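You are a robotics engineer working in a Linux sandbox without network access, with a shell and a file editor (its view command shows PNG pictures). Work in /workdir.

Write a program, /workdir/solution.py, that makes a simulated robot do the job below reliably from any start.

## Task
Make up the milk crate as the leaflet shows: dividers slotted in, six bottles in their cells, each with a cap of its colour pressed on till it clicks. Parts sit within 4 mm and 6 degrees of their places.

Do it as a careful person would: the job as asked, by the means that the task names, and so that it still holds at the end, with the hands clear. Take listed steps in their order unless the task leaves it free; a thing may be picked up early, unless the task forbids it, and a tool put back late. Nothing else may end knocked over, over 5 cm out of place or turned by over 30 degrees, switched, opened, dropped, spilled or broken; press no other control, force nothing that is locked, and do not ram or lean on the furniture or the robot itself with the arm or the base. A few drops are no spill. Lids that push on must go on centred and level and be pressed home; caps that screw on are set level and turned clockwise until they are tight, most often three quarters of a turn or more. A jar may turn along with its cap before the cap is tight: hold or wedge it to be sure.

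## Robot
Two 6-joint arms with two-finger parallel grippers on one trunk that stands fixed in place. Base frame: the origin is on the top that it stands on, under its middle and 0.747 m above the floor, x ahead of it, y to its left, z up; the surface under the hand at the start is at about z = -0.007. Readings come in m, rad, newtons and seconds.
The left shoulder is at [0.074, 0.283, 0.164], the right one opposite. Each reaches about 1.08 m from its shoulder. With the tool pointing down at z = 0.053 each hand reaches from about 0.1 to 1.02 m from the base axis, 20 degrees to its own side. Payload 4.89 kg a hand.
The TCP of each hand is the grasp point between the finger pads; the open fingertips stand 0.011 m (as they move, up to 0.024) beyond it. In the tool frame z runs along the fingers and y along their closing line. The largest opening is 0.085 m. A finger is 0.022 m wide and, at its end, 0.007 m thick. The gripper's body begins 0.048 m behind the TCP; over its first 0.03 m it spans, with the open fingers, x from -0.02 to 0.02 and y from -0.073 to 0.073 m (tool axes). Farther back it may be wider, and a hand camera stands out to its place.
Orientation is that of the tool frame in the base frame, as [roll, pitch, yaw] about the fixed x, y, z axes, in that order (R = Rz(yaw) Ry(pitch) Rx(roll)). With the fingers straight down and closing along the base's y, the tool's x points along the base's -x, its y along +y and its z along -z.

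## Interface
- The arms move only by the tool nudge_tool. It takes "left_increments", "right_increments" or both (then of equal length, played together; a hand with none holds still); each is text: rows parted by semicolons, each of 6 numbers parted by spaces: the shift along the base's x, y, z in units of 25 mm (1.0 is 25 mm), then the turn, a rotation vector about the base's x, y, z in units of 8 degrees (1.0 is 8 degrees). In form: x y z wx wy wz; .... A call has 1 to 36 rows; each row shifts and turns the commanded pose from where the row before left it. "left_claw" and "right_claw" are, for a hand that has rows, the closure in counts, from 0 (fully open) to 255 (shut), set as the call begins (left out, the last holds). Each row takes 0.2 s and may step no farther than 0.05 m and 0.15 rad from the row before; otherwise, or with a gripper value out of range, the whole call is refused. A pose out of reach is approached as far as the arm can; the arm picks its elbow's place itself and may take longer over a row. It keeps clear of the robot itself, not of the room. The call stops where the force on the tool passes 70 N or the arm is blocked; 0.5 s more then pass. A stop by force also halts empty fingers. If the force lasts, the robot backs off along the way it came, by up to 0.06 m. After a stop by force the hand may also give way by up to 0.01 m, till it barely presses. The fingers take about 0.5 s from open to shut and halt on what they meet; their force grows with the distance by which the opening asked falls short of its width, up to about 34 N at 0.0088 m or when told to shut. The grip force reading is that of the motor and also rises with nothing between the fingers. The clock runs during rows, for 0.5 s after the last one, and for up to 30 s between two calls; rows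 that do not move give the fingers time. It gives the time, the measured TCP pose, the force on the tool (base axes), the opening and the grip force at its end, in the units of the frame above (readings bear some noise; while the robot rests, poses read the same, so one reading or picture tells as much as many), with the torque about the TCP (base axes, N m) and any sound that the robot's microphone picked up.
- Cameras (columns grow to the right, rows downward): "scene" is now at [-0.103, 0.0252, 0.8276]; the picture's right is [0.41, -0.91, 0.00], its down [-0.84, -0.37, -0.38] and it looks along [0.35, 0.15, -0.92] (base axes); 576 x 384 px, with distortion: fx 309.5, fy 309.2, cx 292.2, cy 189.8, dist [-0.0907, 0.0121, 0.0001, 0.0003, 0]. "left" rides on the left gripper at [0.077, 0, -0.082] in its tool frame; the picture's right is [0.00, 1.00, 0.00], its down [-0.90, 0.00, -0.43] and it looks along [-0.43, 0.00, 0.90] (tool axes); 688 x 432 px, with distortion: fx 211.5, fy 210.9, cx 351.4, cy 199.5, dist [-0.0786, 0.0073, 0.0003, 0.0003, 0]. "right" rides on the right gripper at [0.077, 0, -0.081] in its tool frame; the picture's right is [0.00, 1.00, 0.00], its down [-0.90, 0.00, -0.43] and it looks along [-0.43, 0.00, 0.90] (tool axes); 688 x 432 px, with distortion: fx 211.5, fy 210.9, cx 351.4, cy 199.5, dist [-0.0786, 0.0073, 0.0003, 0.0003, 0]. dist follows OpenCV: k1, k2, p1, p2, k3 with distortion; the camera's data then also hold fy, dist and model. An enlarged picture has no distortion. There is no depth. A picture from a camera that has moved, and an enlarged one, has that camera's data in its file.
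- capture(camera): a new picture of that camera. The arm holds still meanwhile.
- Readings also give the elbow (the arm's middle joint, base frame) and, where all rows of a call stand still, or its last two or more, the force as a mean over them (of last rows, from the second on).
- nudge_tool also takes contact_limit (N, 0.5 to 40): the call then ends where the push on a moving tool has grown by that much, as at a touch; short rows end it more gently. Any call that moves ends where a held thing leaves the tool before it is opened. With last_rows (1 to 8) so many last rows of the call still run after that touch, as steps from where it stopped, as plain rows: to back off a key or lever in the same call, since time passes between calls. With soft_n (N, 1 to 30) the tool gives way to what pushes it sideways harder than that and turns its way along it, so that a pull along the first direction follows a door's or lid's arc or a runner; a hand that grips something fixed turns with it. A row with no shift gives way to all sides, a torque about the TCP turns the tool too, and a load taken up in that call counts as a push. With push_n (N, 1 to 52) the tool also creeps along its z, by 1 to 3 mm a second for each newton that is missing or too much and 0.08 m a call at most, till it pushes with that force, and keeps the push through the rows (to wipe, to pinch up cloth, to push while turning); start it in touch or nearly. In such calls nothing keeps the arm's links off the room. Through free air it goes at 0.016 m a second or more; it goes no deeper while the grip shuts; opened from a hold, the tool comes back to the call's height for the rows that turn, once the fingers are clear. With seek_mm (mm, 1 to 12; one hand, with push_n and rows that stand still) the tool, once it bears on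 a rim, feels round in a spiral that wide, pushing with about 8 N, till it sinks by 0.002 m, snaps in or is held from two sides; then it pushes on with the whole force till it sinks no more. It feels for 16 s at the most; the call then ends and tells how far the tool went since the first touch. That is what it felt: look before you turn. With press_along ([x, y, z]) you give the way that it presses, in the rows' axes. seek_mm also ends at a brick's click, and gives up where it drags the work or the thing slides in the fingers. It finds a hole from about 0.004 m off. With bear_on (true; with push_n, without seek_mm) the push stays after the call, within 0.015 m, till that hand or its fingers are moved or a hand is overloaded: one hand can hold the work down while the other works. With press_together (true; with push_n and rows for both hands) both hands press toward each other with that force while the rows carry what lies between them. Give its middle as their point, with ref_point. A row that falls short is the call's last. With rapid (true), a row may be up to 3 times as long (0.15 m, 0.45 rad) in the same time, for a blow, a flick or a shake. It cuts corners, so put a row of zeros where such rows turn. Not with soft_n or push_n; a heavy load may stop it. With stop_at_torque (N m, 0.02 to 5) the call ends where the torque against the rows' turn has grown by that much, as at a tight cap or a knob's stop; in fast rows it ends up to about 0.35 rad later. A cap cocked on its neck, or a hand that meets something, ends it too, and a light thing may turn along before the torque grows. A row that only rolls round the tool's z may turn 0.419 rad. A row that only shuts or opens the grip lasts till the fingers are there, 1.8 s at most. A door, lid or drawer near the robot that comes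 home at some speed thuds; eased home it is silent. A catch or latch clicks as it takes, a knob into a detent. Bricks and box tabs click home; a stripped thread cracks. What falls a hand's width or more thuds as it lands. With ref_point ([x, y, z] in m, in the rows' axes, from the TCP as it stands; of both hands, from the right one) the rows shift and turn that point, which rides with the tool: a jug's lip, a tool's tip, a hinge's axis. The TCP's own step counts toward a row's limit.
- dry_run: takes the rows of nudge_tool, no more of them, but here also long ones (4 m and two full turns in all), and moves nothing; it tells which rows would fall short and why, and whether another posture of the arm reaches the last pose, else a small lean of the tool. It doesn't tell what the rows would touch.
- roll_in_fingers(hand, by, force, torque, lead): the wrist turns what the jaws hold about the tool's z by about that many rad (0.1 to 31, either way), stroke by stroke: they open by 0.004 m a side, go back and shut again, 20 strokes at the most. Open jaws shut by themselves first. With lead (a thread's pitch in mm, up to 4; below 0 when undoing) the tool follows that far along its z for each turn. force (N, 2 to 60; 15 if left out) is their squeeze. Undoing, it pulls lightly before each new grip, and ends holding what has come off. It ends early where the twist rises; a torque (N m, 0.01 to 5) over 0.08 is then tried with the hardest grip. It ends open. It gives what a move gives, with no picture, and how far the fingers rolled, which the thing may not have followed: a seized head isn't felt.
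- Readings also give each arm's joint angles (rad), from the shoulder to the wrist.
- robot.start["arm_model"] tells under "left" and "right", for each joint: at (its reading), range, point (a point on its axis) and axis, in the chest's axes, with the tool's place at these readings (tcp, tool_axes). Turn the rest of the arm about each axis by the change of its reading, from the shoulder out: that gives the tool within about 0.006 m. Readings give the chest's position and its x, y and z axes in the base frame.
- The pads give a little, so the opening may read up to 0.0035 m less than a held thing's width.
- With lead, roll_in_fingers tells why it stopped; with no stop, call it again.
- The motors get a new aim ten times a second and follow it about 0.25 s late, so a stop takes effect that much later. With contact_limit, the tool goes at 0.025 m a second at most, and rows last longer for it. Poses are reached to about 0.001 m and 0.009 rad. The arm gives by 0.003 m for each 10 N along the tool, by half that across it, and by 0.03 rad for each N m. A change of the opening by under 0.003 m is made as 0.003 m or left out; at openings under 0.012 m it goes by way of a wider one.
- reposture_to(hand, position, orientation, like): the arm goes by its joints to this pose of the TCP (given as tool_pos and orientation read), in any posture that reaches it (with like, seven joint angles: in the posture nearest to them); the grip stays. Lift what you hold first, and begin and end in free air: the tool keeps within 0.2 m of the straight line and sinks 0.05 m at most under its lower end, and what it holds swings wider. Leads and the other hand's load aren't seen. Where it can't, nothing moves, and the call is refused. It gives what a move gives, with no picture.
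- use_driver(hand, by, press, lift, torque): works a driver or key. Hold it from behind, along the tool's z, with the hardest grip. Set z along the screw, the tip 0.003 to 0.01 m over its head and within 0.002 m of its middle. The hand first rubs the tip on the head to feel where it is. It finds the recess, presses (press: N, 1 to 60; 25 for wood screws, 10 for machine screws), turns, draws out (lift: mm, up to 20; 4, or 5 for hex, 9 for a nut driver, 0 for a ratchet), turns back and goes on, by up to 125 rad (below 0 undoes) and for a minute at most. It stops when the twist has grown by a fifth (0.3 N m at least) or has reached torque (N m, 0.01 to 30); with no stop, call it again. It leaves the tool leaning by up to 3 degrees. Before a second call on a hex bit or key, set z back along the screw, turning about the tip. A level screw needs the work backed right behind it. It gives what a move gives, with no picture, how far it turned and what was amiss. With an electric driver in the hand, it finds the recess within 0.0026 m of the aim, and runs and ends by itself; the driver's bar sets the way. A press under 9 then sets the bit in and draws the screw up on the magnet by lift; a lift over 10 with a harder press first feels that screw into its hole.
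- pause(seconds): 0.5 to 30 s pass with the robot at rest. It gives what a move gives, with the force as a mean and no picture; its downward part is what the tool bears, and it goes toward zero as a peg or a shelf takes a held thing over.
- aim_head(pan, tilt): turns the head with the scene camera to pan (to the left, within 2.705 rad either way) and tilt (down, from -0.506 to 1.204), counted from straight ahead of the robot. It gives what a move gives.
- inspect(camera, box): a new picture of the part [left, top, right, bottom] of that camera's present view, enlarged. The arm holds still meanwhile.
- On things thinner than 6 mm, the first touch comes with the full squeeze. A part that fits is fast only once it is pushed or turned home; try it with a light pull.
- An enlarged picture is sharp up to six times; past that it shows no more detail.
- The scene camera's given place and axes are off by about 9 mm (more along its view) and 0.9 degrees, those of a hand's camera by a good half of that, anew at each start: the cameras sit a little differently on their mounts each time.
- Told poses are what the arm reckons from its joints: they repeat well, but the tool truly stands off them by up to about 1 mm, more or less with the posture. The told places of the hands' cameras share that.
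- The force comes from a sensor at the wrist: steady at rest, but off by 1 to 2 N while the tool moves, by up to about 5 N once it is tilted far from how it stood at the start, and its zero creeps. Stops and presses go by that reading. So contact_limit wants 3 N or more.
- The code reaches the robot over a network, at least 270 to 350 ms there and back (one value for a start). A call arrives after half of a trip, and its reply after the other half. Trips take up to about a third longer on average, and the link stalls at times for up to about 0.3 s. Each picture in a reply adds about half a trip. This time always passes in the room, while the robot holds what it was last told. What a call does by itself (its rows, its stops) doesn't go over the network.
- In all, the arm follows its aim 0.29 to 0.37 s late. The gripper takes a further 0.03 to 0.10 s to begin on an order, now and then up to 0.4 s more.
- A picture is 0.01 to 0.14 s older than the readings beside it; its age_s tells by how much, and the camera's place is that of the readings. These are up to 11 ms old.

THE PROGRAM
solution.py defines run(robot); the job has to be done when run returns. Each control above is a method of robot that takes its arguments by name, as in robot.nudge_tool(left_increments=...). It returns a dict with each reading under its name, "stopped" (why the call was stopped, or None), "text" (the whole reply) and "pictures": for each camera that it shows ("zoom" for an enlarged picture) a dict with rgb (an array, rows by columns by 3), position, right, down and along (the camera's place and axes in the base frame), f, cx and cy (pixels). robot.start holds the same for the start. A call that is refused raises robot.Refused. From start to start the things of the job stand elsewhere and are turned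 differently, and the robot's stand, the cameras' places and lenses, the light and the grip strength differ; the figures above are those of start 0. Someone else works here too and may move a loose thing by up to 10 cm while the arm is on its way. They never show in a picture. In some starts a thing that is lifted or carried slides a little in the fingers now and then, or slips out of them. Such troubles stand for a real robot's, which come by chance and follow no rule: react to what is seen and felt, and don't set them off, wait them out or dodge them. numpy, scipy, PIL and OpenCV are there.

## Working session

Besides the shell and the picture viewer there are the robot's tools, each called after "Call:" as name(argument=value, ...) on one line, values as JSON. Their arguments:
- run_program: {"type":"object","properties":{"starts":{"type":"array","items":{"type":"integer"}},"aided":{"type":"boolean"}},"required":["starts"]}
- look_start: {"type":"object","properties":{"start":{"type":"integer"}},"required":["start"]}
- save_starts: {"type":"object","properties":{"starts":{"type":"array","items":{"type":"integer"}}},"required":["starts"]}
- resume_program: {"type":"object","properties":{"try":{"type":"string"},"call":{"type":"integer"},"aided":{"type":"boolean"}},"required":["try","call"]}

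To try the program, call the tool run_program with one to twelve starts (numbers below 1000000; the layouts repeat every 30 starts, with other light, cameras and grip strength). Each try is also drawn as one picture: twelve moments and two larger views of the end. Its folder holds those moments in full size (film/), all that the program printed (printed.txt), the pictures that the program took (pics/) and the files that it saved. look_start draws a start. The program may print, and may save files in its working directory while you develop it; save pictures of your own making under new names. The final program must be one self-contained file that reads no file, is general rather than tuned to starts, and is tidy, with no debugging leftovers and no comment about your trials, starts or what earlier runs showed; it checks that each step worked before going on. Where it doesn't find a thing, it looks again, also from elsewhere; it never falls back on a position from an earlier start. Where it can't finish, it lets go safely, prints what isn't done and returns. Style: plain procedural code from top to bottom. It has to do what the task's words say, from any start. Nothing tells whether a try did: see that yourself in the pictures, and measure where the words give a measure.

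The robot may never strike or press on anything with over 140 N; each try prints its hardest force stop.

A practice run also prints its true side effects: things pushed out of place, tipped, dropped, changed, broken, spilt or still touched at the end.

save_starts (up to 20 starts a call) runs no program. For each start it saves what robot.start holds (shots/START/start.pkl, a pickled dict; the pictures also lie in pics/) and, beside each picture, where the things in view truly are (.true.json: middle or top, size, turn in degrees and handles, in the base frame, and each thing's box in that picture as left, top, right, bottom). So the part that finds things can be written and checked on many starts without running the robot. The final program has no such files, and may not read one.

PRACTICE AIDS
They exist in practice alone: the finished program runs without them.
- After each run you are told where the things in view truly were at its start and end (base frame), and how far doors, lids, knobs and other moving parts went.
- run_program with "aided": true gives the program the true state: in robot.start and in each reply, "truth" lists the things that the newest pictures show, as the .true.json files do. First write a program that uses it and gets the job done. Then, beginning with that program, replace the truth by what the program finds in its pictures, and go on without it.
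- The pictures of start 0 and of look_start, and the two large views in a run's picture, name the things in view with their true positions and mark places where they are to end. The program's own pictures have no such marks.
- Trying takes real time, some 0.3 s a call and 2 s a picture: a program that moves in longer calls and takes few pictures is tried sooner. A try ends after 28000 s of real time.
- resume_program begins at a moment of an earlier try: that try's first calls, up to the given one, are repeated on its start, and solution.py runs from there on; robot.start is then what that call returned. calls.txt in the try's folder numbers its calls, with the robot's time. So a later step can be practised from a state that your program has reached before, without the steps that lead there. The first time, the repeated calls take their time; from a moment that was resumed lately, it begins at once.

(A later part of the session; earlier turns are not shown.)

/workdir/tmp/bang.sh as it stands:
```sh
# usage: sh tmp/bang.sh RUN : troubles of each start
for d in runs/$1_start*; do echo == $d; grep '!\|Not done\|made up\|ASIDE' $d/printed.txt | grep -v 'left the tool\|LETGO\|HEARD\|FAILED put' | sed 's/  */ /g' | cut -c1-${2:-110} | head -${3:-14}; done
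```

Call:
run_program(starts=[5014,212,270,287,291,5022,5023,5024,5025,5026,5027,5029], aided=true)

```text
start 5014: the program ran to its end; ended at 966 s after 486 calls; force stops 0; side effects: none; picture: runs/047_start5014/film.png
truly, at the start (base frame, m): milk crate middle [0.263, 0.161, 0.031], turned -174.0 degrees; long divider middle [0.399, -0.11, 0.043], turned -60.0 degrees; short divider middle [0.32, -0.155, 0.043], turned -60.0 degrees; short divider middle [0.36, -0.133, 0.043], turned -60.0 degrees; whole milk bottle middle [0.427, 0.414, 0.071], turned 95.0 degrees; whole milk bottle middle [0.233, 0.306, 0.071], turned -99.0 degrees; semi-skimmed milk bottle middle [0.078, 0.165, 0.071], turned 24.0 degrees; semi-skimmed milk bottle middle [0.228, 0.438, 0.071], turned 13.0 degrees; skimmed milk bottle middle [0.05, 0.544, 0.071], turned 58.0 degrees; skimmed milk bottle middle [-0.111, 0.215, 0.026], turned 101.0 degrees; blue bottle cap middle [0.184, -0.203, 0.005], turned -104.0 degrees; blue bottle cap middle [0.289, 0.036, 0.005], turned 67.0 degrees; green bottle cap middle [0.382, 0.04, 0.005], turned 104.0 degrees; green bottle cap middle [0.27, -0.312, 0.005], turned 148.0 degrees; red bottle cap middle [0.209, -0.048, 0.005], turned -12.0 degrees; red bottle cap middle [0.094, -0.061, 0.005], turned 31.0 degrees
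truly, at the end (base frame, m): milk crate middle [0.264, 0.162, 0.031], turned -174.0 degrees; long divider middle [0.264, 0.162, 0.043], turned 6.0 degrees; short divider middle [0.231, 0.158, 0.043], turned -85.0 degrees; short divider middle [0.296, 0.165, 0.043], turned -84.0 degrees; whole milk bottle middle [0.202, 0.121, 0.079], turned 51.0 degrees; whole milk bottle middle [0.197, 0.187, 0.079], turned -110.0 degrees; semi-skimmed milk bottle middle [0.264, 0.129, 0.079], turned 44.0 degrees; semi-skimmed milk bottle middle [0.26, 0.193, 0.079], turned 99.0 degrees; skimmed milk bottle middle [0.323, 0.201, 0.079], turned 21.0 degrees; skimmed milk bottle middle [0.33, 0.135, 0.079], turned -164.0 degrees; blue bottle cap middle [0.202, 0.121, 0.148], turned -80.0 degrees; blue bottle cap middle [0.197, 0.187, 0.148], turned 93.0 degrees; green bottle cap middle [0.26, 0.193, 0.148], turned 126.0 degrees; green bottle cap middle [0.264, 0.129, 0.148], turned 105.0 degrees; red bottle cap middle [0.323, 0.201, 0.148], turned 66.0 degrees; red bottle cap middle [0.33, 0.135, 0.148], turned 34.0 degrees

start 212: the program ran to its end; ended at 823 s after 435 calls; force stops 0; side effects: none; picture: runs/047_start212/film.png
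truly, at the start (base frame, m): milk crate middle [0.256, -0.138, 0.023], turned -52.0 degrees; long divider middle [0.529, -0.305, 0.035], turned -94.0 degrees; short divider middle [0.44, -0.299, 0.035], turned -94.0 degrees; short divider middle [0.484, -0.302, 0.035], turned -94.0 degrees; whole milk bottle middle [-0.059, 0.251, 0.063], turned -131.0 degrees; whole milk bottle middle [0.102, -0.172, 0.063], turned -162.0 degrees; semi-skimmed milk bottle middle [0.213, 0.22, 0.063], turned 127.0 degrees; semi-skimmed milk bottle middle [0.057, 0.105, 0.063], turned -144.0 degrees; skimmed milk bottle middle [-0.088, -0.046, 0.063], turned 60.0 degrees; skimmed milk bottle middle [0.247, 0.112, 0.063], turned -117.0 degrees; blue bottle cap middle [0.146, -0.313, -0.003], turned 132.0 degrees; blue bottle cap middle [0.222, -0.389, -0.003], turned -156.0 degrees; green bottle cap middle [0.404, -0.099, -0.003], turned 45.0 degrees; green bottle cap middle [0.393, -0.46, -0.003], turned 30.0 degrees; red bottle cap middle [0.372, -0.007, -0.003], turned 67.0 degrees; red bottle cap middle [0.314, -0.35, -0.003], turned 129.0 degrees
truly, at the end (base frame, m): milk crate middle [0.256, -0.137, 0.023], turned -52.0 degrees; long divider middle [0.256, -0.137, 0.035], turned -52.0 degrees; short divider middle [0.276, -0.162, 0.035], turned -144.0 degrees; short divider middle [0.236, -0.112, 0.035], turned -142.0 degrees; whole milk bottle middle [0.243, -0.067, 0.071], turned -95.0 degrees; whole milk bottle middle [0.191, -0.107, 0.071], turned -152.0 degrees; semi-skimmed milk bottle middle [0.23, -0.157, 0.071], turned 94.0 degrees; semi-skimmed milk bottle middle [0.28, -0.118, 0.071], turned -133.0 degrees; skimmed milk bottle middle [0.267, -0.206, 0.071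], turned -52.0 degrees; skimmed milk bottle middle [0.32, -0.168, 0.071], turned -11.0 degrees; blue bottle cap middle [0.191, -0.107, 0.14], turned 82.0 degrees; blue bottle cap middle [0.243, -0.067, 0.14], turned -118.0 degrees; green bottle cap middle [0.28, -0.118, 0.14], turned 52.0 degrees; green bottle cap middle [0.23, -0.157, 0.14], turned 85.0 degrees; red bottle cap middle [0.32, -0.168, 0.14], turned 74.0 degrees; red bottle cap middle [0.267, -0.206, 0.14], turned 89.0 degrees

start 270: the program ran to its end; ended at 888 s after 479 calls; force stops 0; side effects: none; picture: runs/047_start270/film.png
truly, at the start (base frame, m): milk crate middle [0.395, 0.071, 0.026], turned -86.0 degrees; long divider middle [0.49, -0.156, 0.038], turned -92.0 degrees; short divider middle [0.4, -0.153, 0.038], turned -92.0 degrees; short divider middle [0.445, -0.154, 0.038], turned -92.0 degrees; whole milk bottle middle [0.401, 0.381, 0.066], turned -32.0 degrees; whole milk bottle middle [0.234, -0.042, 0.066], turned -14.0 degrees; semi-skimmed milk bottle middle [0.411, 0.273, 0.066], turned -160.0 degrees; semi-skimmed milk bottle middle [0.163, 0.492, 0.066], turned 69.0 degrees; skimmed milk bottle middle [0.355, 0.501, 0.066], turned 163.0 degrees; blue bottle cap middle [0.174, 0.195, 0.0], turned -27.0 degrees; blue bottle cap middle [0.256, 0.158, 0.0], turned -173.0 degrees; green bottle cap middle [0.436, -0.279, 0.0], turned -30.0 degrees; green bottle cap middle [0.135, -0.122, 0.0], turned 75.0 degrees; red bottle cap middle [0.232, -0.181, 0.0], turned -94.0 degrees; red bottle cap middle [0.319, -0.243, 0.0], turned 157.0 degrees; divider rack middle [0.445, -0.154, 0.005], turned -92.0 degrees
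truly, at the end (base frame, m): milk crate middle [0.396, 0.071, 0.026], turned -86.0 degrees; long divider middle [0.396, 0.071, 0.038], turned -86.0 degrees; short divider middle [0.395, 0.103, 0.038], turned 4.0 degrees; short divider middle [0.398, 0.039, 0.038], turned 4.0 degrees; whole milk bottle middle [0.361, 0.133, 0.074], turned -73.0 degrees; whole milk bottle middle [0.424, 0.137, 0.074], turned -26.0 degrees; semi-skimmed milk bottle middle [0.429, 0.072, 0.074], turned -148.0 degrees; semi-skimmed milk bottle middle [0.364, 0.067, 0.074], turned -32.0 degrees; skimmed milk bottle middle [0.368, 0.003, 0.074], turned 91.0 degrees; skimmed milk bottle middle [0.432, 0.008, 0.074], turned 18.0 degrees; blue bottle cap middle [0.361, 0.133, 0.143], turned -10.0 degrees; blue bottle cap middle [0.424, 0.137, 0.143], turned -169.0 degrees; green bottle cap middle [0.364, 0.067, 0.143], turned -12.0 degrees; green bottle cap middle [0.429, 0.072, 0.143], turned 140.0 degrees; red bottle cap middle [0.432, 0.008, 0.143], turned -62.0 degrees; red bottle cap middle [0.368, 0.003, 0.143], turned 177.0 degrees

start 287: the program ran to its end; ended at 842 s after 461 calls; force stops 0; side effects: none; picture: runs/047_start287/film.png
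truly, at the start (base frame, m): milk crate middle [0.322, 0.034, 0.03], turned -93.0 degrees; long divider middle [0.453, -0.21, 0.042], turned -97.0 degrees; short divider middle [0.363, -0.199, 0.042], turned -97.0 degrees; short divider middle [0.408, -0.205, 0.042], turned -97.0 degrees; whole milk bottle middle [0.534, 0.222, 0.07], turned -171.0 degrees; whole milk bottle middle [0.132, 0.209, 0.07], turned -24.0 degrees; semi-skimmed milk bottle middle [0.473, 0.388, 0.07], turned 141.0 degrees; semi-skimmed milk bottle middle [0.28, 0.283, 0.07], turned 83.0 degrees; skimmed milk bottle middle [0.219, 0.507, 0.07], turned -153.0 degrees; skimmed milk bottle middle [0.403, 0.189, 0.07], turned -160.0 degrees; blue bottle cap middle [0.445, 0.051, 0.004], turned 51.0 degrees; blue bottle cap middle [0.217, -0.213, 0.004], turned 43.0 degrees; green bottle cap middle [0.137, -0.04, 0.004], turned -83.0 degrees; green bottle cap middle [0.304, -0.332, 0.004], turned 156.0 degrees; red bottle cap middle [0.163, 0.085, 0.004], turned 31.0 degrees; red bottle cap middle [0.296, -0.132, 0.004], turned -46.0 degrees
truly, at the end (base frame, m): milk crate middle [0.322, 0.033, 0.03], turned -94.0 degrees; long divider middle [0.322, 0.034, 0.042], turned -94.0 degrees; short divider middle [0.324, 0.066, 0.042], turned -3.0 degrees; short divider middle [0.319, 0.001, 0.042], turned -4.0 degrees; whole milk bottle middle [0.294, 0.1, 0.078], turned -175.0 degrees; whole milk bottle middle [0.358, 0.095, 0.078], turned -54.0 degrees; semi-skimmed milk bottle middle [0.288, 0.035, 0.078], turned 93.0 degrees; semi-skimmed milk bottle middle [0.354, 0.034, 0.078], turned 63.0 degrees; skimmed milk bottle middle [0.348, -0.034, 0.078], turned 2.0 degrees; skimmed milk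 bottle middle [0.286, -0.028, 0.078], turned -167.0 degrees; blue bottle cap middle [0.294, 0.1, 0.147], turned 67.0 degrees; blue bottle cap middle [0.358, 0.095, 0.147], turned 77.0 degrees; green bottle cap middle [0.288, 0.035, 0.147], turned -115.0 degrees; green bottle cap middle [0.354, 0.034, 0.147], turned -177.0 degrees; red bottle cap middle [0.348, -0.034, 0.147], turned 15.0 degrees; red bottle cap middle [0.286, -0.028, 0.147], turned -32.0 degrees

start 291: the program ran to its end; ended at 1020 s after 522 calls; force stops 0; side effects: none; picture: runs/047_start291/film.png
truly, at the start (base frame, m): milk crate middle [0.29, 0.092, 0.027], turned -81.0 degrees; long divider middle [0.426, -0.161, 0.039], turned -76.0 degrees; short divider middle [0.339, -0.182, 0.039], turned -76.0 degrees; short divider middle [0.383, -0.171, 0.039], turned -76.0 degrees; whole milk bottle middle [0.154, 0.005, 0.067], turned 173.0 degrees; whole milk bottle middle [-0.044, 0.268, 0.067], turned 115.0 degrees; semi-skimmed milk bottle middle [0.225, 0.367, 0.067], turned 102.0 degrees; semi-skimmed milk bottle middle [0.187, 0.487, 0.067], turned 163.0 degrees; skimmed milk bottle middle [0.073, 0.085, 0.067], turned 133.0 degrees; skimmed milk bottle middle [0.215, 0.289, 0.067], turned 97.0 degrees; blue bottle cap middle [0.304, -0.454, 0.001], turned 99.0 degrees; blue bottle cap middle [0.446, -0.299, 0.001], turned 78.0 degrees; green bottle cap middle [0.325, -0.065, 0.001], turned -25.0 degrees; green bottle cap middle [0.25, -0.319, 0.001], turned 82.0 degrees; red bottle cap middle [0.24, -0.08, 0.001], turned -127.0 degrees; red bottle cap middle [0.09, -0.143, 0.001], turned -127.0 degrees
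truly, at the end (base frame, m): milk crate middle [0.289, 0.092, 0.027], turned -80.0 degrees; long divider middle [0.288, 0.092, 0.039], turned -80.0 degrees; short divider middle [0.282, 0.123, 0.039], turned 10.0 degrees; short divider middle [0.293, 0.06, 0.039], turned 10.0 degrees; whole milk bottle middle [0.244, 0.149, 0.075], turned 153.0 degrees; whole milk bottle middle [0.31, 0.161, 0.075], turned 65.0 degrees; semi-skimmed milk bottle middle [0.321, 0.096, 0.075], turned 86.0 degrees; semi-skimmed milk bottle middle [0.257, 0.086, 0.075], turned 145.0 degrees; skimmed milk bottle middle [0.269, 0.023, 0.075], turned 125.0 degrees; skimmed milk bottle middle [0.332, 0.034, 0.075], turned 74.0 degrees; blue bottle cap middle [0.244, 0.149, 0.144], turned -59.0 degrees; blue bottle cap middle [0.31, 0.161, 0.144], turned 132.0 degrees; green bottle cap middle [0.257, 0.086, 0.144], turned -59.0 degrees; green bottle cap middle [0.321, 0.096, 0.144], turned 110.0 degrees; red bottle cap middle [0.332, 0.034, 0.144], turned -113.0 degrees; red bottle cap middle [0.269, 0.023, 0.144], turned -141.0 degrees

start 5022: the program ran to its end; ended at 944 s after 491 calls; force stops 0; side effects: none; picture: runs/047_start5022/film.png
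truly, at the start (base frame, m): milk crate middle [0.305, -0.029, 0.023], turned -88.0 degrees; long divider middle [0.478, -0.295, 0.035], turned -87.0 degrees; short divider middle [0.388, -0.3, 0.035], turned -87.0 degrees; short divider middle [0.433, -0.298, 0.035], turned -87.0 degrees; whole milk bottle middle [0.455, 0.248, 0.063], turned -88.0 degrees; whole milk bottle middle [0.163, 0.185, 0.063], turned 125.0 degrees; semi-skimmed milk bottle middle [0.193, 0.337, 0.063], turned 40.0 degrees; semi-skimmed milk bottle middle [0.332, 0.319, 0.063], turned 65.0 degrees; skimmed milk bottle middle [0.178, -0.054, 0.063], turned -113.0 degrees; skimmed milk bottle middle [0.359, 0.218, 0.063], turned -46.0 degrees; blue bottle cap middle [0.421, 0.116, -0.003], turned 0.0 degrees; blue bottle cap middle [0.37, -0.172, -0.003], turned -174.0 degrees; green bottle cap middle [0.496, -0.439, -0.003], turned 55.0 degrees; green bottle cap middle [0.235, -0.271, -0.003], turned -32.0 degrees; red bottle cap middle [0.114, 0.044, -0.003], turned -131.0 degrees; red bottle cap middle [0.34, -0.449, -0.003], turned -18.0 degrees
truly, at the end (base frame, m): milk crate middle [0.305, -0.029, 0.023], turned -88.0 degrees; long divider middle [0.306, -0.03, 0.035], turned -88.0 degrees; short divider middle [0.305, 0.003, 0.035], turned 2.0 degrees; short divider middle [0.307, -0.062, 0.035], turned 2.0 degrees; whole milk bottle middle [0.271, 0.033, 0.071], turned -133.0 degrees; whole milk bottle middle [0.336, 0.035, 0.071], turned 86.0 degrees; semi-skimmed milk bottle middle [0.339, -0.029, 0.071], turned -47.0 degrees; semi-skimmed milk bottle middle [0.273, -0.03, 0.071], turned -49.0 degrees; skimmed milk bottle middle [0.341, -0.093, 0.071], turned -128.0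 degrees; skimmed milk bottle middle [0.276, -0.095, 0.071], turned 174.0 degrees; blue bottle cap middle [0.336, 0.035, 0.14], turned 2.0 degrees; blue bottle cap middle [0.271, 0.033, 0.14], turned -138.0 degrees; green bottle cap middle [0.339, -0.029, 0.14], turned 113.0 degrees; green bottle cap middle [0.273, -0.03, 0.14], turned -60.0 degrees; red bottle cap middle [0.276, -0.095, 0.14], turned -143.0 degrees; red bottle cap middle [0.341, -0.093, 0.14], turned 34.0 degrees

start 5023: the program ran to its end; ended at 890 s after 458 calls; force stops 0; side effects: none; picture: runs/047_start5023/film.png
truly, at the start (base frame, m): milk crate middle [0.368, -0.003, 0.027], turned 28.0 degrees; long divider middle [0.503, -0.199, 0.039], turned -72.0 degrees; short divider middle [0.418, -0.227, 0.039], turned -72.0 degrees; short divider middle [0.461, -0.213, 0.039], turned -72.0 degrees; whole milk bottle middle [-0.007, 0.189, 0.067], turned -155.0 degrees; whole milk bottle middle [0.184, -0.072, 0.067], turned -98.0 degrees; semi-skimmed milk bottle middle [0.198, 0.31, 0.067], turned 115.0 degrees; semi-skimmed milk bottle middle [0.456, 0.316, 0.067], turned 30.0 degrees; skimmed milk bottle middle [0.258, 0.186, 0.067], turned 155.0 degrees; skimmed milk bottle middle [0.362, 0.169, 0.067], turned -28.0 degrees; blue bottle cap middle [0.079, -0.222, 0.001], turned 69.0 degrees; blue bottle cap middle [0.313, -0.28, 0.001], turned -55.0 degrees; green bottle cap middle [0.237, -0.212, 0.001], turned 74.0 degrees; red bottle cap middle [0.187, 0.121, 0.001], turned 163.0 degrees; red bottle cap middle [0.482, -0.379, 0.001], turned -18.0 degrees; leaflet middle [0.627, 0.034, 0.127], turned -76.0 degrees
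truly, at the end (base frame, m): milk crate middle [0.368, -0.003, 0.027], turned 28.0 degrees; long divider middle [0.368, -0.002, 0.039], turned 28.0 degrees; short divider middle [0.396, 0.012, 0.039], turned -62.0 degrees; short divider middle [0.339, -0.017, 0.039], turned -62.0 degrees; whole milk bottle middle [0.439, -0.002, 0.075], turned 153.0 degrees; whole milk bottle middle [0.41, 0.056, 0.075], turned -112.0 degrees; semi-skimmed milk bottle middle [0.381, -0.031, 0.075], turned -15.0 degrees; semi-skimmed milk bottle middle [0.352, 0.027, 0.075], turned 43.0 degrees; skimmed milk bottle middle [0.326, -0.062, 0.075], turned -113.0 degrees; skimmed milk bottle middle [0.296, -0.004, 0.075], turned -50.0 degrees; blue bottle cap middle [0.439, -0.002, 0.144], turned 107.0 degrees; blue bottle cap middle [0.41, 0.056, 0.144], turned 16.0 degrees; green bottle cap middle [0.381, -0.031, 0.144], turned 104.0 degrees; green bottle cap middle [0.352, 0.027, 0.144], turned -62.0 degrees; red bottle cap middle [0.326, -0.062, 0.144], turned 158.0 degrees; red bottle cap middle [0.296, -0.004, 0.144], turned -6.0 degrees

start 5024: the program ran to its end; ended at 912 s after 471 calls; force stops 0; side effects: none; picture: runs/047_start5024/film.png
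truly, at the start (base frame, m): milk crate middle [0.327, 0.053, 0.023], turned -100.0 degrees; long divider middle [0.411, -0.205, 0.035], turned -119.0 degrees; short divider middle [0.332, -0.162, 0.035], turned -119.0 degrees; short divider middle [0.372, -0.184, 0.035], turned -119.0 degrees; whole milk bottle middle [0.156, 0.276, 0.063], turned 129.0 degrees; whole milk bottle middle [0.579, 0.308, 0.063], turned 112.0 degrees; semi-skimmed milk bottle middle [0.243, 0.354, 0.063], turned 10.0 degrees; semi-skimmed milk bottle middle [0.439, 0.499, 0.063], turned -43.0 degrees; skimmed milk bottle middle [0.304, 0.494, 0.063], turned 138.0 degrees; skimmed milk bottle middle [0.417, 0.273, 0.063], turned 127.0 degrees; blue bottle cap middle [0.418, -0.349, -0.003], turned -43.0 degrees; blue bottle cap middle [0.437, -0.011, -0.003], turned -157.0 degrees; green bottle cap middle [0.162, -0.22, -0.003], turned 63.0 degrees; green bottle cap middle [0.163, -0.301, -0.003], turned 2.0 degrees; red bottle cap middle [0.18, 0.1, -0.003], turned -48.0 degrees; red bottle cap middle [0.235, -0.088, -0.003], turned -174.0 degrees
truly, at the end (base frame, m): milk crate middle [0.326, 0.054, 0.023], turned -100.0 degrees; long divider middle [0.326, 0.054, 0.035], turned -100.0 degrees; short divider middle [0.32, 0.022, 0.035], turned 169.0 degrees; short divider middle [0.331, 0.086, 0.035], turned -10.0 degrees; whole milk bottle middle [0.369, 0.11, 0.071], turned 37.0 degrees; whole milk bottle middle [0.305, 0.122, 0.071], turned 91.0 degrees; semi-skimmed milk bottle middle [0.358, 0.047, 0.071], turned 1.0 degrees; semi-skimmed milk bottle middle [0.294, 0.059, 0.071], turned 164.0 degrees; skimmed milk bottle middle [0.283, -0.005, 0.071], turned 53.0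 degrees; skimmed milk bottle middle [0.346, -0.016, 0.071], turned 125.0 degrees; blue bottle cap middle [0.369, 0.11, 0.14], turned 39.0 degrees; blue bottle cap middle [0.305, 0.122, 0.14], turned -131.0 degrees; green bottle cap middle [0.358, 0.047, 0.14], turned 100.0 degrees; green bottle cap middle [0.294, 0.059, 0.14], turned -38.0 degrees; red bottle cap middle [0.346, -0.016, 0.14], turned -49.0 degrees; red bottle cap middle [0.283, -0.005, 0.14], turned 175.0 degrees

start 5025: the program ran to its end; ended at 944 s after 474 calls; force stops 0; side effects: none; picture: runs/047_start5025/film.png
truly, at the start (base frame, m): milk crate middle [0.328, 0.096, 0.031], turned -48.0 degrees; long divider middle [0.461, -0.131, 0.043], turned -76.0 degrees; short divider middle [0.374, -0.153, 0.043], turned -76.0 degrees; short divider middle [0.418, -0.142, 0.043], turned -76.0 degrees; whole milk bottle middle [0.147, 0.094, 0.071], turned -52.0 degrees; whole milk bottle middle [0.327, 0.326, 0.071], turned -167.0 degrees; semi-skimmed milk bottle middle [0.189, 0.331, 0.071], turned -12.0 degrees; skimmed milk bottle middle [-0.103, 0.155, 0.026], turned 115.0 degrees; skimmed milk bottle middle [0.309, 0.443, 0.071], turned -114.0 degrees; blue bottle cap middle [0.285, -0.102, 0.005], turned 62.0 degrees; blue bottle cap middle [0.216, -0.223, 0.005], turned -137.0 degrees; green bottle cap middle [0.312, -0.221, 0.005], turned -66.0 degrees; green bottle cap middle [0.125, -0.147, 0.005], turned -126.0 degrees; red bottle cap middle [0.109, -0.028, 0.005], turned 11.0 degrees; red bottle cap middle [0.333, -0.317, 0.005], turned -137.0 degrees; leaflet middle [0.845, 0.425, 0.131], turned 97.0 degrees
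truly, at the end (base frame, m): milk crate middle [0.328, 0.096, 0.031], turned -48.0 degrees; long divider middle [0.328, 0.095, 0.043], turned -48.0 degrees; short divider middle [0.306, 0.119, 0.043], turned 43.0 degrees; short divider middle [0.35, 0.071, 0.043], turned -138.0 degrees; whole milk bottle middle [0.308, 0.164, 0.079], turned -62.0 degrees; whole milk bottle middle [0.261, 0.121, 0.079], turned 161.0 degrees; semi-skimmed milk bottle middle [0.304, 0.072, 0.079], turned 115.0 degrees; semi-skimmed milk bottle middle [0.352, 0.115, 0.079], turned -58.0 degrees; skimmed milk bottle middle [0.348, 0.026, 0.079], turned 177.0 degrees; skimmed milk bottle middle [0.394, 0.07, 0.079], turned -113.0 degrees; blue bottle cap middle [0.308, 0.164, 0.149], turned 90.0 degrees; blue bottle cap middle [0.261, 0.121, 0.149], turned -77.0 degrees; green bottle cap middle [0.304, 0.072, 0.149], turned -48.0 degrees; green bottle cap middle [0.352, 0.115, 0.149], turned -80.0 degrees; red bottle cap middle [0.348, 0.026, 0.149], turned 35.0 degrees; red bottle cap middle [0.394, 0.07, 0.149], turned -117.0 degrees

start 5026: the program ran to its end; ended at 820 s after 438 calls; force stops 0; side effects: none; picture: runs/047_start5026/film.png
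truly, at the start (base frame, m): milk crate middle [0.324, -0.145, 0.031], turned -173.0 degrees; long divider middle [0.431, -0.332, 0.043], turned -83.0 degrees; short divider middle [0.342, -0.343, 0.043], turned -83.0 degrees; short divider middle [0.386, -0.337, 0.043], turned -83.0 degrees; whole milk bottle middle [0.35, 0.005, 0.071], turned -69.0 degrees; whole milk bottle middle [0.218, 0.337, 0.071], turned 87.0 degrees; semi-skimmed milk bottle middle [0.248, 0.149, 0.071], turned -92.0 degrees; semi-skimmed milk bottle middle [0.354, 0.164, 0.071], turned 161.0 degrees; skimmed milk bottle middle [0.032, 0.154, 0.071], turned 101.0 degrees; skimmed milk bottle middle [0.224, 0.045, 0.071], turned 84.0 degrees; blue bottle cap middle [0.085, -0.089, 0.005], turned 51.0 degrees; blue bottle cap middle [0.223, -0.295, 0.005], turned -13.0 degrees; green bottle cap middle [0.371, -0.471, 0.005], turned 30.0 degrees; green bottle cap middle [0.075, -0.305, 0.005], turned 63.0 degrees; red bottle cap middle [0.269, -0.399, 0.005], turned -6.0 degrees; red bottle cap middle [0.086, -0.195, 0.005], turned 13.0 degrees
truly, at the end (base frame, m): milk crate middle [0.324, -0.146, 0.031], turned -173.0 degrees; long divider middle [0.325, -0.146, 0.043], turned 7.0 degrees; short divider middle [0.293, -0.15, 0.043], turned -83.0 degrees; short divider middle [0.357, -0.142, 0.043], turned -83.0 degrees; whole milk bottle middle [0.265, -0.187, 0.079], turned -81.0 degrees; whole milk bottle middle [0.256, -0.122, 0.079], turned 142.0 degrees; semi-skimmed milk bottle middle [0.324, -0.114, 0.079], turned -129.0 degrees; semi-skimmed milk bottle middle [0.331, -0.176, 0.079], turned 135.0 degrees; skimmed milk bottle middle [0.392, -0.17, 0.079], turned 78.0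 degrees; skimmed milk bottle middle [0.384, -0.106, 0.079], turned 62.0 degrees; blue bottle cap middle [0.265, -0.187, 0.148], turned 10.0 degrees; blue bottle cap middle [0.256, -0.122, 0.148], turned -3.0 degrees; green bottle cap middle [0.324, -0.114, 0.148], turned 129.0 degrees; green bottle cap middle [0.331, -0.176, 0.148], turned 117.0 degrees; red bottle cap middle [0.392, -0.17, 0.148], turned 14.0 degrees; red bottle cap middle [0.384, -0.106, 0.148], turned 36.0 degrees

start 5027: the program ran to its end; ended at 829 s after 435 calls; force stops 1, the hardest at 70 N; side effects: none; picture: runs/047_start5027/film.png
truly, at the start (base frame, m): milk crate middle [0.322, 0.034, 0.025], turned -93.0 degrees; long divider middle [0.453, -0.21, 0.037], turned -97.0 degrees; short divider middle [0.363, -0.199, 0.037], turned -97.0 degrees; short divider middle [0.408, -0.205, 0.037], turned -97.0 degrees; whole milk bottle middle [0.534, 0.222, 0.065], turned -171.0 degrees; whole milk bottle middle [0.132, 0.209, 0.065], turned -24.0 degrees; semi-skimmed milk bottle middle [0.473, 0.388, 0.065], turned 141.0 degrees; semi-skimmed milk bottle middle [0.28, 0.283, 0.065], turned 83.0 degrees; skimmed milk bottle middle [0.219, 0.507, 0.065], turned -153.0 degrees; skimmed milk bottle middle [0.403, 0.189, 0.065], turned -160.0 degrees; blue bottle cap middle [0.445, 0.051, -0.001], turned 51.0 degrees; blue bottle cap middle [0.217, -0.213, -0.001], turned 43.0 degrees; green bottle cap middle [0.137, -0.04, -0.001], turned -83.0 degrees; green bottle cap middle [0.304, -0.332, -0.001], turned 156.0 degrees; red bottle cap middle [0.163, 0.085, -0.001], turned 31.0 degrees; red bottle cap middle [0.296, -0.132, -0.001], turned -46.0 degrees
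truly, at the end (base frame, m): milk crate middle [0.322, 0.034, 0.025], turned -94.0 degrees; long divider middle [0.322, 0.034, 0.037], turned -94.0 degrees; short divider middle [0.324, 0.066, 0.037], turned -4.0 degrees; short divider middle [0.32, 0.002, 0.037], turned -4.0 degrees; whole milk bottle middle [0.293, 0.099, 0.073], turned -176.0 degrees; whole milk bottle middle [0.357, 0.094, 0.073], turned -54.0 degrees; semi-skimmed milk bottle middle [0.289, 0.036, 0.073], turned 94.0 degrees; semi-skimmed milk bottle middle [0.353, 0.031, 0.073], turned 64.0 degrees; skimmed milk bottle middle [0.348, -0.034, 0.073], turned 5.0 degrees; skimmed milk bottle middle [0.285, -0.029, 0.073], turned -167.0 degrees; blue bottle cap middle [0.293, 0.099, 0.142], turned 35.0 degrees; blue bottle cap middle [0.357, 0.094, 0.142], turned 84.0 degrees; green bottle cap middle [0.289, 0.036, 0.142], turned -14.0 degrees; green bottle cap middle [0.353, 0.031, 0.142], turned 180.0 degrees; red bottle cap middle [0.348, -0.034, 0.142], turned 15.0 degrees; red bottle cap middle [0.285, -0.029, 0.142], turned -120.0 degrees

start 5029: the program ran to its end; ended at 982 s after 525 calls; force stops 0; side effects: none; picture: runs/047_start5029/film.png
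truly, at the start (base frame, m): milk crate middle [0.285, -0.018, 0.03], turned -99.0 degrees; long divider middle [0.411, -0.228, 0.042], turned -90.0 degrees; short divider middle [0.321, -0.229, 0.042], turned -90.0 degrees; short divider middle [0.366, -0.228, 0.042], turned -90.0 degrees; whole milk bottle middle [0.378, 0.325, 0.07], turned -54.0 degrees; whole milk bottle middle [0.157, 0.06, 0.07], turned 146.0 degrees; semi-skimmed milk bottle middle [0.23, 0.223, 0.07], turned 30.0 degrees; semi-skimmed milk bottle middle [0.392, 0.451, 0.07], turned -80.0 degrees; skimmed milk bottle middle [0.331, 0.187, 0.07], turned 18.0 degrees; skimmed milk bottle middle [0.209, 0.392, 0.07], turned -88.0 degrees; blue bottle cap middle [0.406, 0.034, 0.004], turned 174.0 degrees; blue bottle cap middle [0.121, -0.033, 0.004], turned -6.0 degrees; green bottle cap middle [0.277, -0.444, 0.004], turned -144.0 degrees; green bottle cap middle [0.395, -0.393, 0.004], turned -6.0 degrees; red bottle cap middle [0.161, -0.212, 0.004], turned -144.0 degrees; red bottle cap middle [0.247, -0.291, 0.004], turned -124.0 degrees
truly, at the end (base frame, m): milk crate middle [0.284, -0.018, 0.03], turned -101.0 degrees; long divider middle [0.283, -0.018, 0.042], turned 79.0 degrees; short divider middle [0.289, 0.014, 0.042], turned -11.0 degrees; short divider middle [0.278, -0.049, 0.042], turned -11.0 degrees; whole milk bottle middle [0.264, 0.05, 0.078], turned -83.0 degrees; whole milk bottle middle [0.327, 0.038, 0.078], turned 31.0 degrees; semi-skimmed milk bottle middle [0.316, -0.025, 0.078], turned 4.0 degrees; semi-skimmed milk bottle middle [0.251, -0.012, 0.078], turned -149.0 degrees; skimmed milk bottle middle [0.24, -0.076, 0.078], turned 7.0 degrees;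 skimmed milk bottle middle [0.304, -0.089, 0.078], turned -156.0 degrees; blue bottle cap middle [0.327, 0.038, 0.147], turned -136.0 degrees; blue bottle cap middle [0.121, -0.033, 0.004], turned -6.0 degrees; green bottle cap middle [0.251, -0.012, 0.147], turned 23.0 degrees; green bottle cap middle [0.316, -0.025, 0.147], turned -173.0 degrees; red bottle cap middle [0.304, -0.089, 0.147], turned -126.0 degrees; red bottle cap middle [0.24, -0.076, 0.147], turned -153.0 degrees
```

```bash
cd /workdir; sh tmp/bang.sh 047 150 14; grep -n -B8 -A6 "passed its limit" runs/047_start5027/printed.txt | cut -c1-150; grep -v '^$' runs/047_start5029/printed.txt | grep -E "stock|---" | cut -c1-420 | tail -24
```

```text
== runs/047_start212
The crate is made up.
== runs/047_start270
 366.5 #192 !SEARCH ['bottle']
 504.8 #272 --- green bottle left cost 2.4 [ 0.163 0.49 -0.006] -> [ 0.2 0. -0.006] ASIDE cpu 61
The crate is made up.
== runs/047_start287
 665.7 #362 !FAILED pinch [0.0661, 0.0476]
 667.4 #363 !SEARCH ['cap']
 696.0 #378 !FAILED take [0.0851, 0.0851]
The crate is made up.
== runs/047_start291
 97.2 #39 !calibrate left 1 False err 0.7 -0.0 0.8 yaw 0.6
 157.8 #71 !calibrate left 1 False err -0.5 0.4 0.8 yaw -0.2
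 216.8 #103 !calibrate left 1 False err -0.2 0.0 0.8 yaw -0.2
 279.8 #136 !calibrate left 1 False err 0.7 -0.5 0.8 yaw 0.4
 524.1 #267 --- green bottle left cost 2.4 [ 0.191 0.48 -0.005] -> [ 0.34 0.32 -0.005] ASIDE cpu 57
 582.2 #298 !SEARCH ['bottle']
 606.1 #313 --- green bottle left cost 1.0 [0.374 0.322 0.023] -> [ 0.34 0.32 -0.005] ASIDE cpu 61
The crate is made up.
== runs/047_start5014
 358.6 #183 --- red bottle left cost 2.4 [ 0.055 0.546 -0.001] -> [ 0.14 0.02 -0.001] ASIDE cpu 63
 522.6 #270 --- red bottle right cost 0.0 [-0.16 0.209 0.027] -> [ 0.44 -0.3 -0.001] ASIDE cpu 68
 536.7 #273 !SWAPPED
 536.7 #273 !FAILED take [0.0469, 0.0783]
 536.7 #273 --- red bottle left cost 0.0 [-0.035 0.228 0.027] -> [ 0.36 0.36 -0.001] ASIDE cpu 76
 593.3 #292 !STOP stopped in row 9 (left hand): the arm was blocked (hand on something outside); the commanded pose is now the measured one
 597.4 #294 !STOP stopped in row 8 (left hand): the arm was blocked (hand on something outside); the commanded pose is now the measured one
The crate is made up.
== runs/047_start5022
 407.5 #215 !SEARCH ['bottle']
 410.8 #217 !REACH
 520.7 #276 --- red bottle right cost 1.0 [0.335 0.215 0.019] -> [ 0.22 0.18 -0.009] ASIDE cpu 61
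 719.1 #378 !MOVED red cap [ 0.341 -0.45 -0.002] [ 0.397 -0.461 -0.002] err 0.4 0.6 1.1
 721.4 #379 !FAILED take [0.0473, 0.0656]
 727.2 #381 !MOVED red cap [ 0.397 -0.462 -0.002] [ 0.415 -0.467 -0.002] err 0.3 -0.6 1.1
 727.2 #381 !FAILED take [0.0473, 0.0656]
The crate is made up.
== runs/047_start5023
 381.3 #193 !SEARCH ['bottle']
 848.4 #439 !REACH
The crate is made up.
== runs/047_start5024
 465.7 #240 !SEARCH ['bottle']
The crate is made up.
== runs/047_start5025
 231.6 #111 !MOVED red bottle [-0.097 0.157 0.028] [-0.087 0.127 0.028] lying err -0.4 -16.8 1.8 tilt 90
 494.2 #251 --- red bottle left cost 0.0 [-0.044 0.096 0.028] -> [ 0.38 0.32 -0. ] ASIDE cpu 63
 504.1 #253 !MOVED red bottle [-0.087 0.127 0.028] [-0.102 0.158 0.052] err 1.1 3.5 46.8 tilt 90
 504.1 #253 !measure close_in red bottle 0.22 by 0.0 err 24.4 -3.3 -39.9 tilt 90
 504.1 #253 !SEARCH ['bottle']
 528.5 #267 !FAILED take [0.0852, 0.0852]
 528.5 #267 --- red bottle left cost 0.8 [-0.035 0.186 0.028] -> [ 0.46 0.34 -0. ] ASIDE cpu 74
The crate is made up.
== runs/047_start5026
 783.8 #419 !REACH
The crate is made up.
== runs/047_start5027
 506.3 #266 !STOP stopped in row 17 (left hand): the force on the tool passed its limit at 70 N (the readings are from after the stop); the commanded 
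The crate is made up.
== runs/047_start5029
 166.8 #76 !FAILED slot_in [0.0853, 0.0039]
 213.1 #99 !FAILED slot_in [0.0853, 0.0039]
 848.4 #445 !FAILED advance [0.0156, 0.0161]
 848.4 #445 !SEARCH []
 875.2 #459 !FAILED advance [0.0848, 0.0848]
 875.2 #459 !SEARCH []
 900.5 #473 !FAILED advance [0.0848, 0.0848]
 900.5 #473 !SEARCH []
 921.0 #486 !FAILED advance [0.0848, 0.0848]
 921.0 #486 !SEARCH []
 941.2 #499 !FAILED advance [0.0848, 0.0848]
 941.2 #499 !SEARCH []
 961.5 #512 !FAILED advance [0.0848, 0.0848]
 961.5 #512 !SEARCH []
74- 471.9 #244       touch lower 0.6
75- 476.5 #249     measure sits_well crate 0.59 by 0.3 err -1.1 -1.5 -0.9 yaw 0.4
76- 476.5 #249     measure sits_well blue bottle 0.60 by 0.3 err 0.2 0.3 -0.9
77- 476.5 #249   --- green bottle left cost 0.0  [ 0.473  0.388 -0.007] -> [ 0.    -0.032  0.008]  cpu 54
78- 480.7 #251      measure close_in green bottle 0.70 by 1.9 err 0.7 -1.6 -0.9
79- 482.6 #253      measure close_in green bottle 0.70 by 0.3 err 0.5 -1.4 -0.9
80- 496.5 #261      hold bottle 0.95 by [-1.   0.   0.2] -0.4 err -0.5 -0.9 -1.0
81- 496.5 #261      measure sight crate 0.54 by 0.7 err -0.4 -1.7 -0.9 yaw 0.5
82: 506.3 #266         !STOP stopped in row 17 (left hand): the force on the tool passed its limit at 70 N (the readings are from after the stop); the
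83- 510.8 #266       touch lower 0.3
84- 515.3 #271     measure sits_well crate 0.57 by 0.4 err -0.8 -1.5 -0.9 yaw 0.2
85- 515.3 #271     measure sits_well green bottle 0.64 by 0.6 err -0.0 -0.6 -0.9
86- 515.3 #271   --- red cap left cost 0.0  [ 0.163  0.086 -0.007] -> [0.064 0.032 0.144]  cpu 58
87- 521.6 #273      measure close_in red cap 0.51 by 1.1 err 0.1 -1.4 -0.9
88- 524.0 #275      measure close_in red cap 0.65 by 0.4 err -0.3 -1.2 -0.9
  22.3 #16     stock 7 True [] []
 103.7 #54    stock 19 True [] [('blue cap', [0.121, -0.032, 0.005], ''), ('blue bottle', [0.157, 0.061, 0.05], ''), ('blue cap', [0.406, 0.034, 0.005], ''), ('blue bottle', [0.381, 0.325, 0.05], ''), ('green cap', [0.275, -0.446, 0.005], ''), ('green bottle', [0.231, 0.224, 0.05], ''), ('green cap', [0.394, -0.394, 0.005], ''), ('green bottle', [0.394, 0.451, 0.05], ''), ('red cap', [0.16, -0.211, 0.005], ''), ('red
 103.7 #54   --- long divider right cost 0.0  [ 0.41  -0.229  0.006] -> [0.    0.    0.008]  cpu 47
 244.2 #118   --- short divider right cost 0.0  [ 0.366 -0.227  0.006] -> [0.032 0.    0.008]  cpu 48
 293.4 #146   --- short divider right cost 0.0  [ 0.321 -0.229  0.006] -> [-0.032  0.     0.008]  cpu 49
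 343.4 #174   --- red bottle right cost 0.0  [ 0.211  0.391 -0.002] -> [0.064 0.032 0.008]  cpu 51
 389.4 #197   --- blue bottle right cost 0.0  [ 0.157  0.061 -0.002] -> [-0.064  0.032  0.008]  cpu 52
 430.0 #219   --- green bottle right cost 0.0  [ 0.231  0.224 -0.002] -> [0.    0.032 0.008]  cpu 53
 466.6 #241   --- red bottle right cost 0.0  [ 0.332  0.186 -0.002] -> [ 0.064 -0.032  0.008]  cpu 54
 503.1 #263   --- blue bottle left cost 0.0  [ 0.381  0.325 -0.002] -> [-0.064 -0.032  0.008]  cpu 55
 544.7 #286   --- green bottle left cost 0.0  [ 0.394  0.451 -0.002] -> [ 0.    -0.032  0.008]  cpu 56
 583.7 #308   --- red cap left cost 0.0  [ 0.16  -0.211 -0.002] -> [0.064 0.032 0.144]  cpu 60
 637.8 #336   --- red cap left cost 0.0  [ 0.245 -0.291 -0.002] -> [ 0.064 -0.032  0.144]  cpu 63
 686.5 #363   --- green cap right cost 0.0  [ 0.394 -0.394 -0.002] -> [0.    0.032 0.144]  cpu 66
 745.4 #391   --- blue cap right cost 1.0  [ 0.406  0.034 -0.002] -> [-0.064  0.032  0.144]  cpu 68
 794.5 #418   --- green cap right cost 1.0  [ 0.275 -0.446 -0.002] -> [ 0.    -0.032  0.144]  cpu 69
 875.2 #459   stock 7 True [] []
 900.5 #473   stock 7 True [] []
 921.0 #486   stock 7 True [] []
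 941.2 #499   stock 7 True [] []
 961.5 #512   stock 7 True [] []
 981.5 #525   stock 7 True [] []
```

```bash
cd /workdir && p(){ grep -v '^$' runs/047_start$1/printed.txt | awk -v a=$2 -v b=$3 '{n=substr($2,2)+0; if(n>=a&&n<=b)print}' | tr -s ' ' | cut -c1-130; echo; }; p 5014 273 312; p 291 267 299; p 5029 54 118; p 5023 434 441; cat tmp/b6.py
```

```text
 536.7 #273 measure close_in red bottle 0.40 by 5.4 err -23.7 -1.4 -15.8 tilt 90
 536.7 #273 !SWAPPED
 536.7 #273 !FAILED take [0.0469, 0.0783]
 536.7 #273 --- red bottle left cost 0.0 [-0.035 0.228 0.027] -> [ 0.36 0.36 -0.001] ASIDE cpu 76
 563.1 #277 measure close_in red bottle 0.46 by 7.1 err -1.8 -0.3 -1.8 tilt 90
 565.5 #279 measure close_in red bottle 0.65 by 2.3 err -0.2 0.4 -0.9 tilt 90
 593.3 #292 !STOP stopped in row 9 (left hand): the arm was blocked (hand on something outside); the commanded pose is now the mea
 595.8 #292 touch lower 70.6
 597.4 #294 !STOP stopped in row 8 (left hand): the arm was blocked (hand on something outside); the commanded pose is now the mea
 599.8 #294 touch lower 70.4
 609.5 #297 touch lower 1.1
 614.3 #300 --- red bottle left cost 0.0 [ 0.36 0.36 -0.001] -> [ 0.064 -0.032 0.008] cpu 78
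 617.2 #302 measure close_in red bottle 0.74 by 5.1 err -1.7 -0.0 -0.6
 619.0 #304 measure close_in red bottle 0.71 by 0.2 err -1.9 0.0 -0.6
 635.5 #312 hold bottle 1.00 by [ 0.8 0. -1.5] -0.4 err -1.0 0.7 -1.9 tilt 1
 635.5 #312 measure sight crate 0.46 by 0.3 err -0.3 0.9 -0.6 yaw -0.4

 524.1 #267 measure sits_well crate 0.52 by 0.2 err 0.3 0.1 -0.9 yaw 0.3
 524.1 #267 measure sits_well red bottle 0.59 by 1.6 err 0.4 0.5 -0.9
 524.1 #267 --- green bottle left cost 2.4 [ 0.191 0.48 -0.005] -> [ 0.34 0.32 -0.005] ASIDE cpu 57
 531.2 #269 measure close_in green bottle 0.54 by 6.8 err -0.1 -0.9 -1.1
 533.1 #271 measure close_in green bottle 0.53 by 0.2 err -0.2 -0.8 -1.2
 546.1 #279 hold bottle 0.68 by [ 4.4 -0. 4.3] 1.6 err 3.0 -0.4 -0.2
 559.7 #284 touch lower 1.8
 564.4 #287 --- green bottle left cost 0.0 [ 0.34 0.32 -0.005] -> [ 0. -0.032 0.008] cpu 58
 566.7 #289 measure close_in green bottle 0.60 by 2.5 err 0.5 -1.1 -0.9
 568.5 #291 measure close_in green bottle 0.57 by 0.2 err 0.3 -1.2 -0.9
 577.5 #296 !STOP stopped in row 4 (left hand): the held thing left the tool; the commanded pose is now the measured one
 578.9 #296 !FAILED put [0.022, 0.0472]
 578.9 #296 !FAILED put [0.022, 0.0472]
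 578.9 #296 !FAILED put [0.022, 0.0472]
 578.9 #296 !FAILED put [0.022, 0.0472]
 578.9 #296 !LETGO
 582.2 #298 !SEARCH ['bottle']

 103.7 #54 calibrate right 6 True err -1.0 0.3 0.8 yaw -0.6
 103.7 #54 stock 19 True [] [('blue cap', [0.121, -0.032, 0.005], ''), ('blue bottle', [0.157, 0.061, 0.05], ''), ('blue cap', [0.
 103.7 #54 survey done, table -0.0022 cpu 47
 103.7 #54 --- long divider right cost 0.0 [ 0.41 -0.229 0.006] -> [0. 0. 0.008] cpu 47
 127.9 #56 measure close_in rack 0.23 by 1.1 ?
 130.3 #58 measure close_in rack 0.28 by 0.8 ?
 143.2 #66 measure sight crate 0.56 by 0.5 err 0.3 0.7 -0.8 yaw -0.6
 150.5 #69 touch squar 0.1
 152.8 #70 touch squar 15.9
 159.1 #74 tq -0.10 fx 0.7 fz 0.1 ts 0.01 at 61.7 hx 0.0
 162.8 #75 tq -0.07 fx 0.6 fz 0.1 ts 0.02 at 53.7 hx 0.0
 166.8 #76 touch lower 5.4
 166.8 #76 !FAILED slot_in [0.0853, 0.0039]
 174.5 #80 measure sight crate 0.56 by 0.5 err -0.2 -0.3 -0.8 yaw -0.2
 181.5 #83 touch squar 5.4
 183.5 #84 touch squar 16.0
 189.8 #88 tq -0.03 fx 0.5 fz 0.9 ts 0.04 at 62.0 hx 0.0
 192.9 #89 tq 0.11 fx 0.7 fz 1.6 ts 0.21 at 57.5 hx 0.0
 192.9 #89 touch lower 57.5
 194.0 #90 tq 0.23 fx -0.9 fz 3.7 ts 0.09 at 57.3 hx 0.0
 197.6 #92 tq -0.26 fx 1.2 fz 1.8 ts -0.07 at 57.3 hx 1.6
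 197.6 #92 touch lower 57.3
 198.8 #93 tq -0.22 fx 1.4 fz 3.4 ts -0.01 at 57.1 hx 1.6
 203.2 #95 tq 0.15 fx 0.2 fz 2.1 ts 0.18 at 57.5 hx 0.0
 203.2 #95 touch lower 57.5
 204.3 #96 tq 0.22 fx -1.2 fz 4.0 ts 0.04 at 57.3 hx 0.0
 209.1 #98 tq -0.04 fx 0.6 fz 1.0 ts 0.04 at 53.6 hx 1.6
 213.1 #99 touch lower 6.6
 213.1 #99 !FAILED slot_in [0.0853, 0.0039]
 216.4 #103 measure sight crate 0.57 by 0.4 err -0.5 -0.5 -0.8 yaw -0.6
 223.1 #106 touch squar 11.8
 225.2 #107 touch squar 15.9
 231.5 #111 tq 0.00 fx -0.0 fz 0.2 ts 0.00 at 62.1 hx 1.6
 235.2 #112 tq -0.16 fx 1.2 fz 0.2 ts 0.02 at 53.5 hx 1.6
 239.5 #113 touch lower 0.1
 244.2 #118 measure sits_well crate 0.76 by 0.6 err -1.0 -0.1 -0.8 yaw -1.0
 244.2 #118 measure sits_well long divider 0.58 by 0.0 err -0.8 0.9 -0.8 yaw -0.2
 244.2 #118 --- short divider right cost 0.0 [ 0.366 -0.227 0.006] -> [0.032 0. 0.008] cpu 48

 841.5 #435 measure close_in green cap 0.66 by 0.6 err 0.5 -0.4 -2.0
 848.4 #439 !REACH

import sys; sys.path.insert(0,'tmp')
import dv; dv.allparts(); from dv import *
ims=[]
for a in sys.argv[2:]:
    s,n=map(int,a.split(':')); job,view,v=at(int(sys.argv[1]),s,n)
    ims.append(cv2.putText(cv2.resize(fitpad(view.rgb),None,fx=.75,fy=.75,interpolation=cv2.INTER_AREA),a,(5,20),0,.7,(255,255,0),2))
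grid(ims,3)
```

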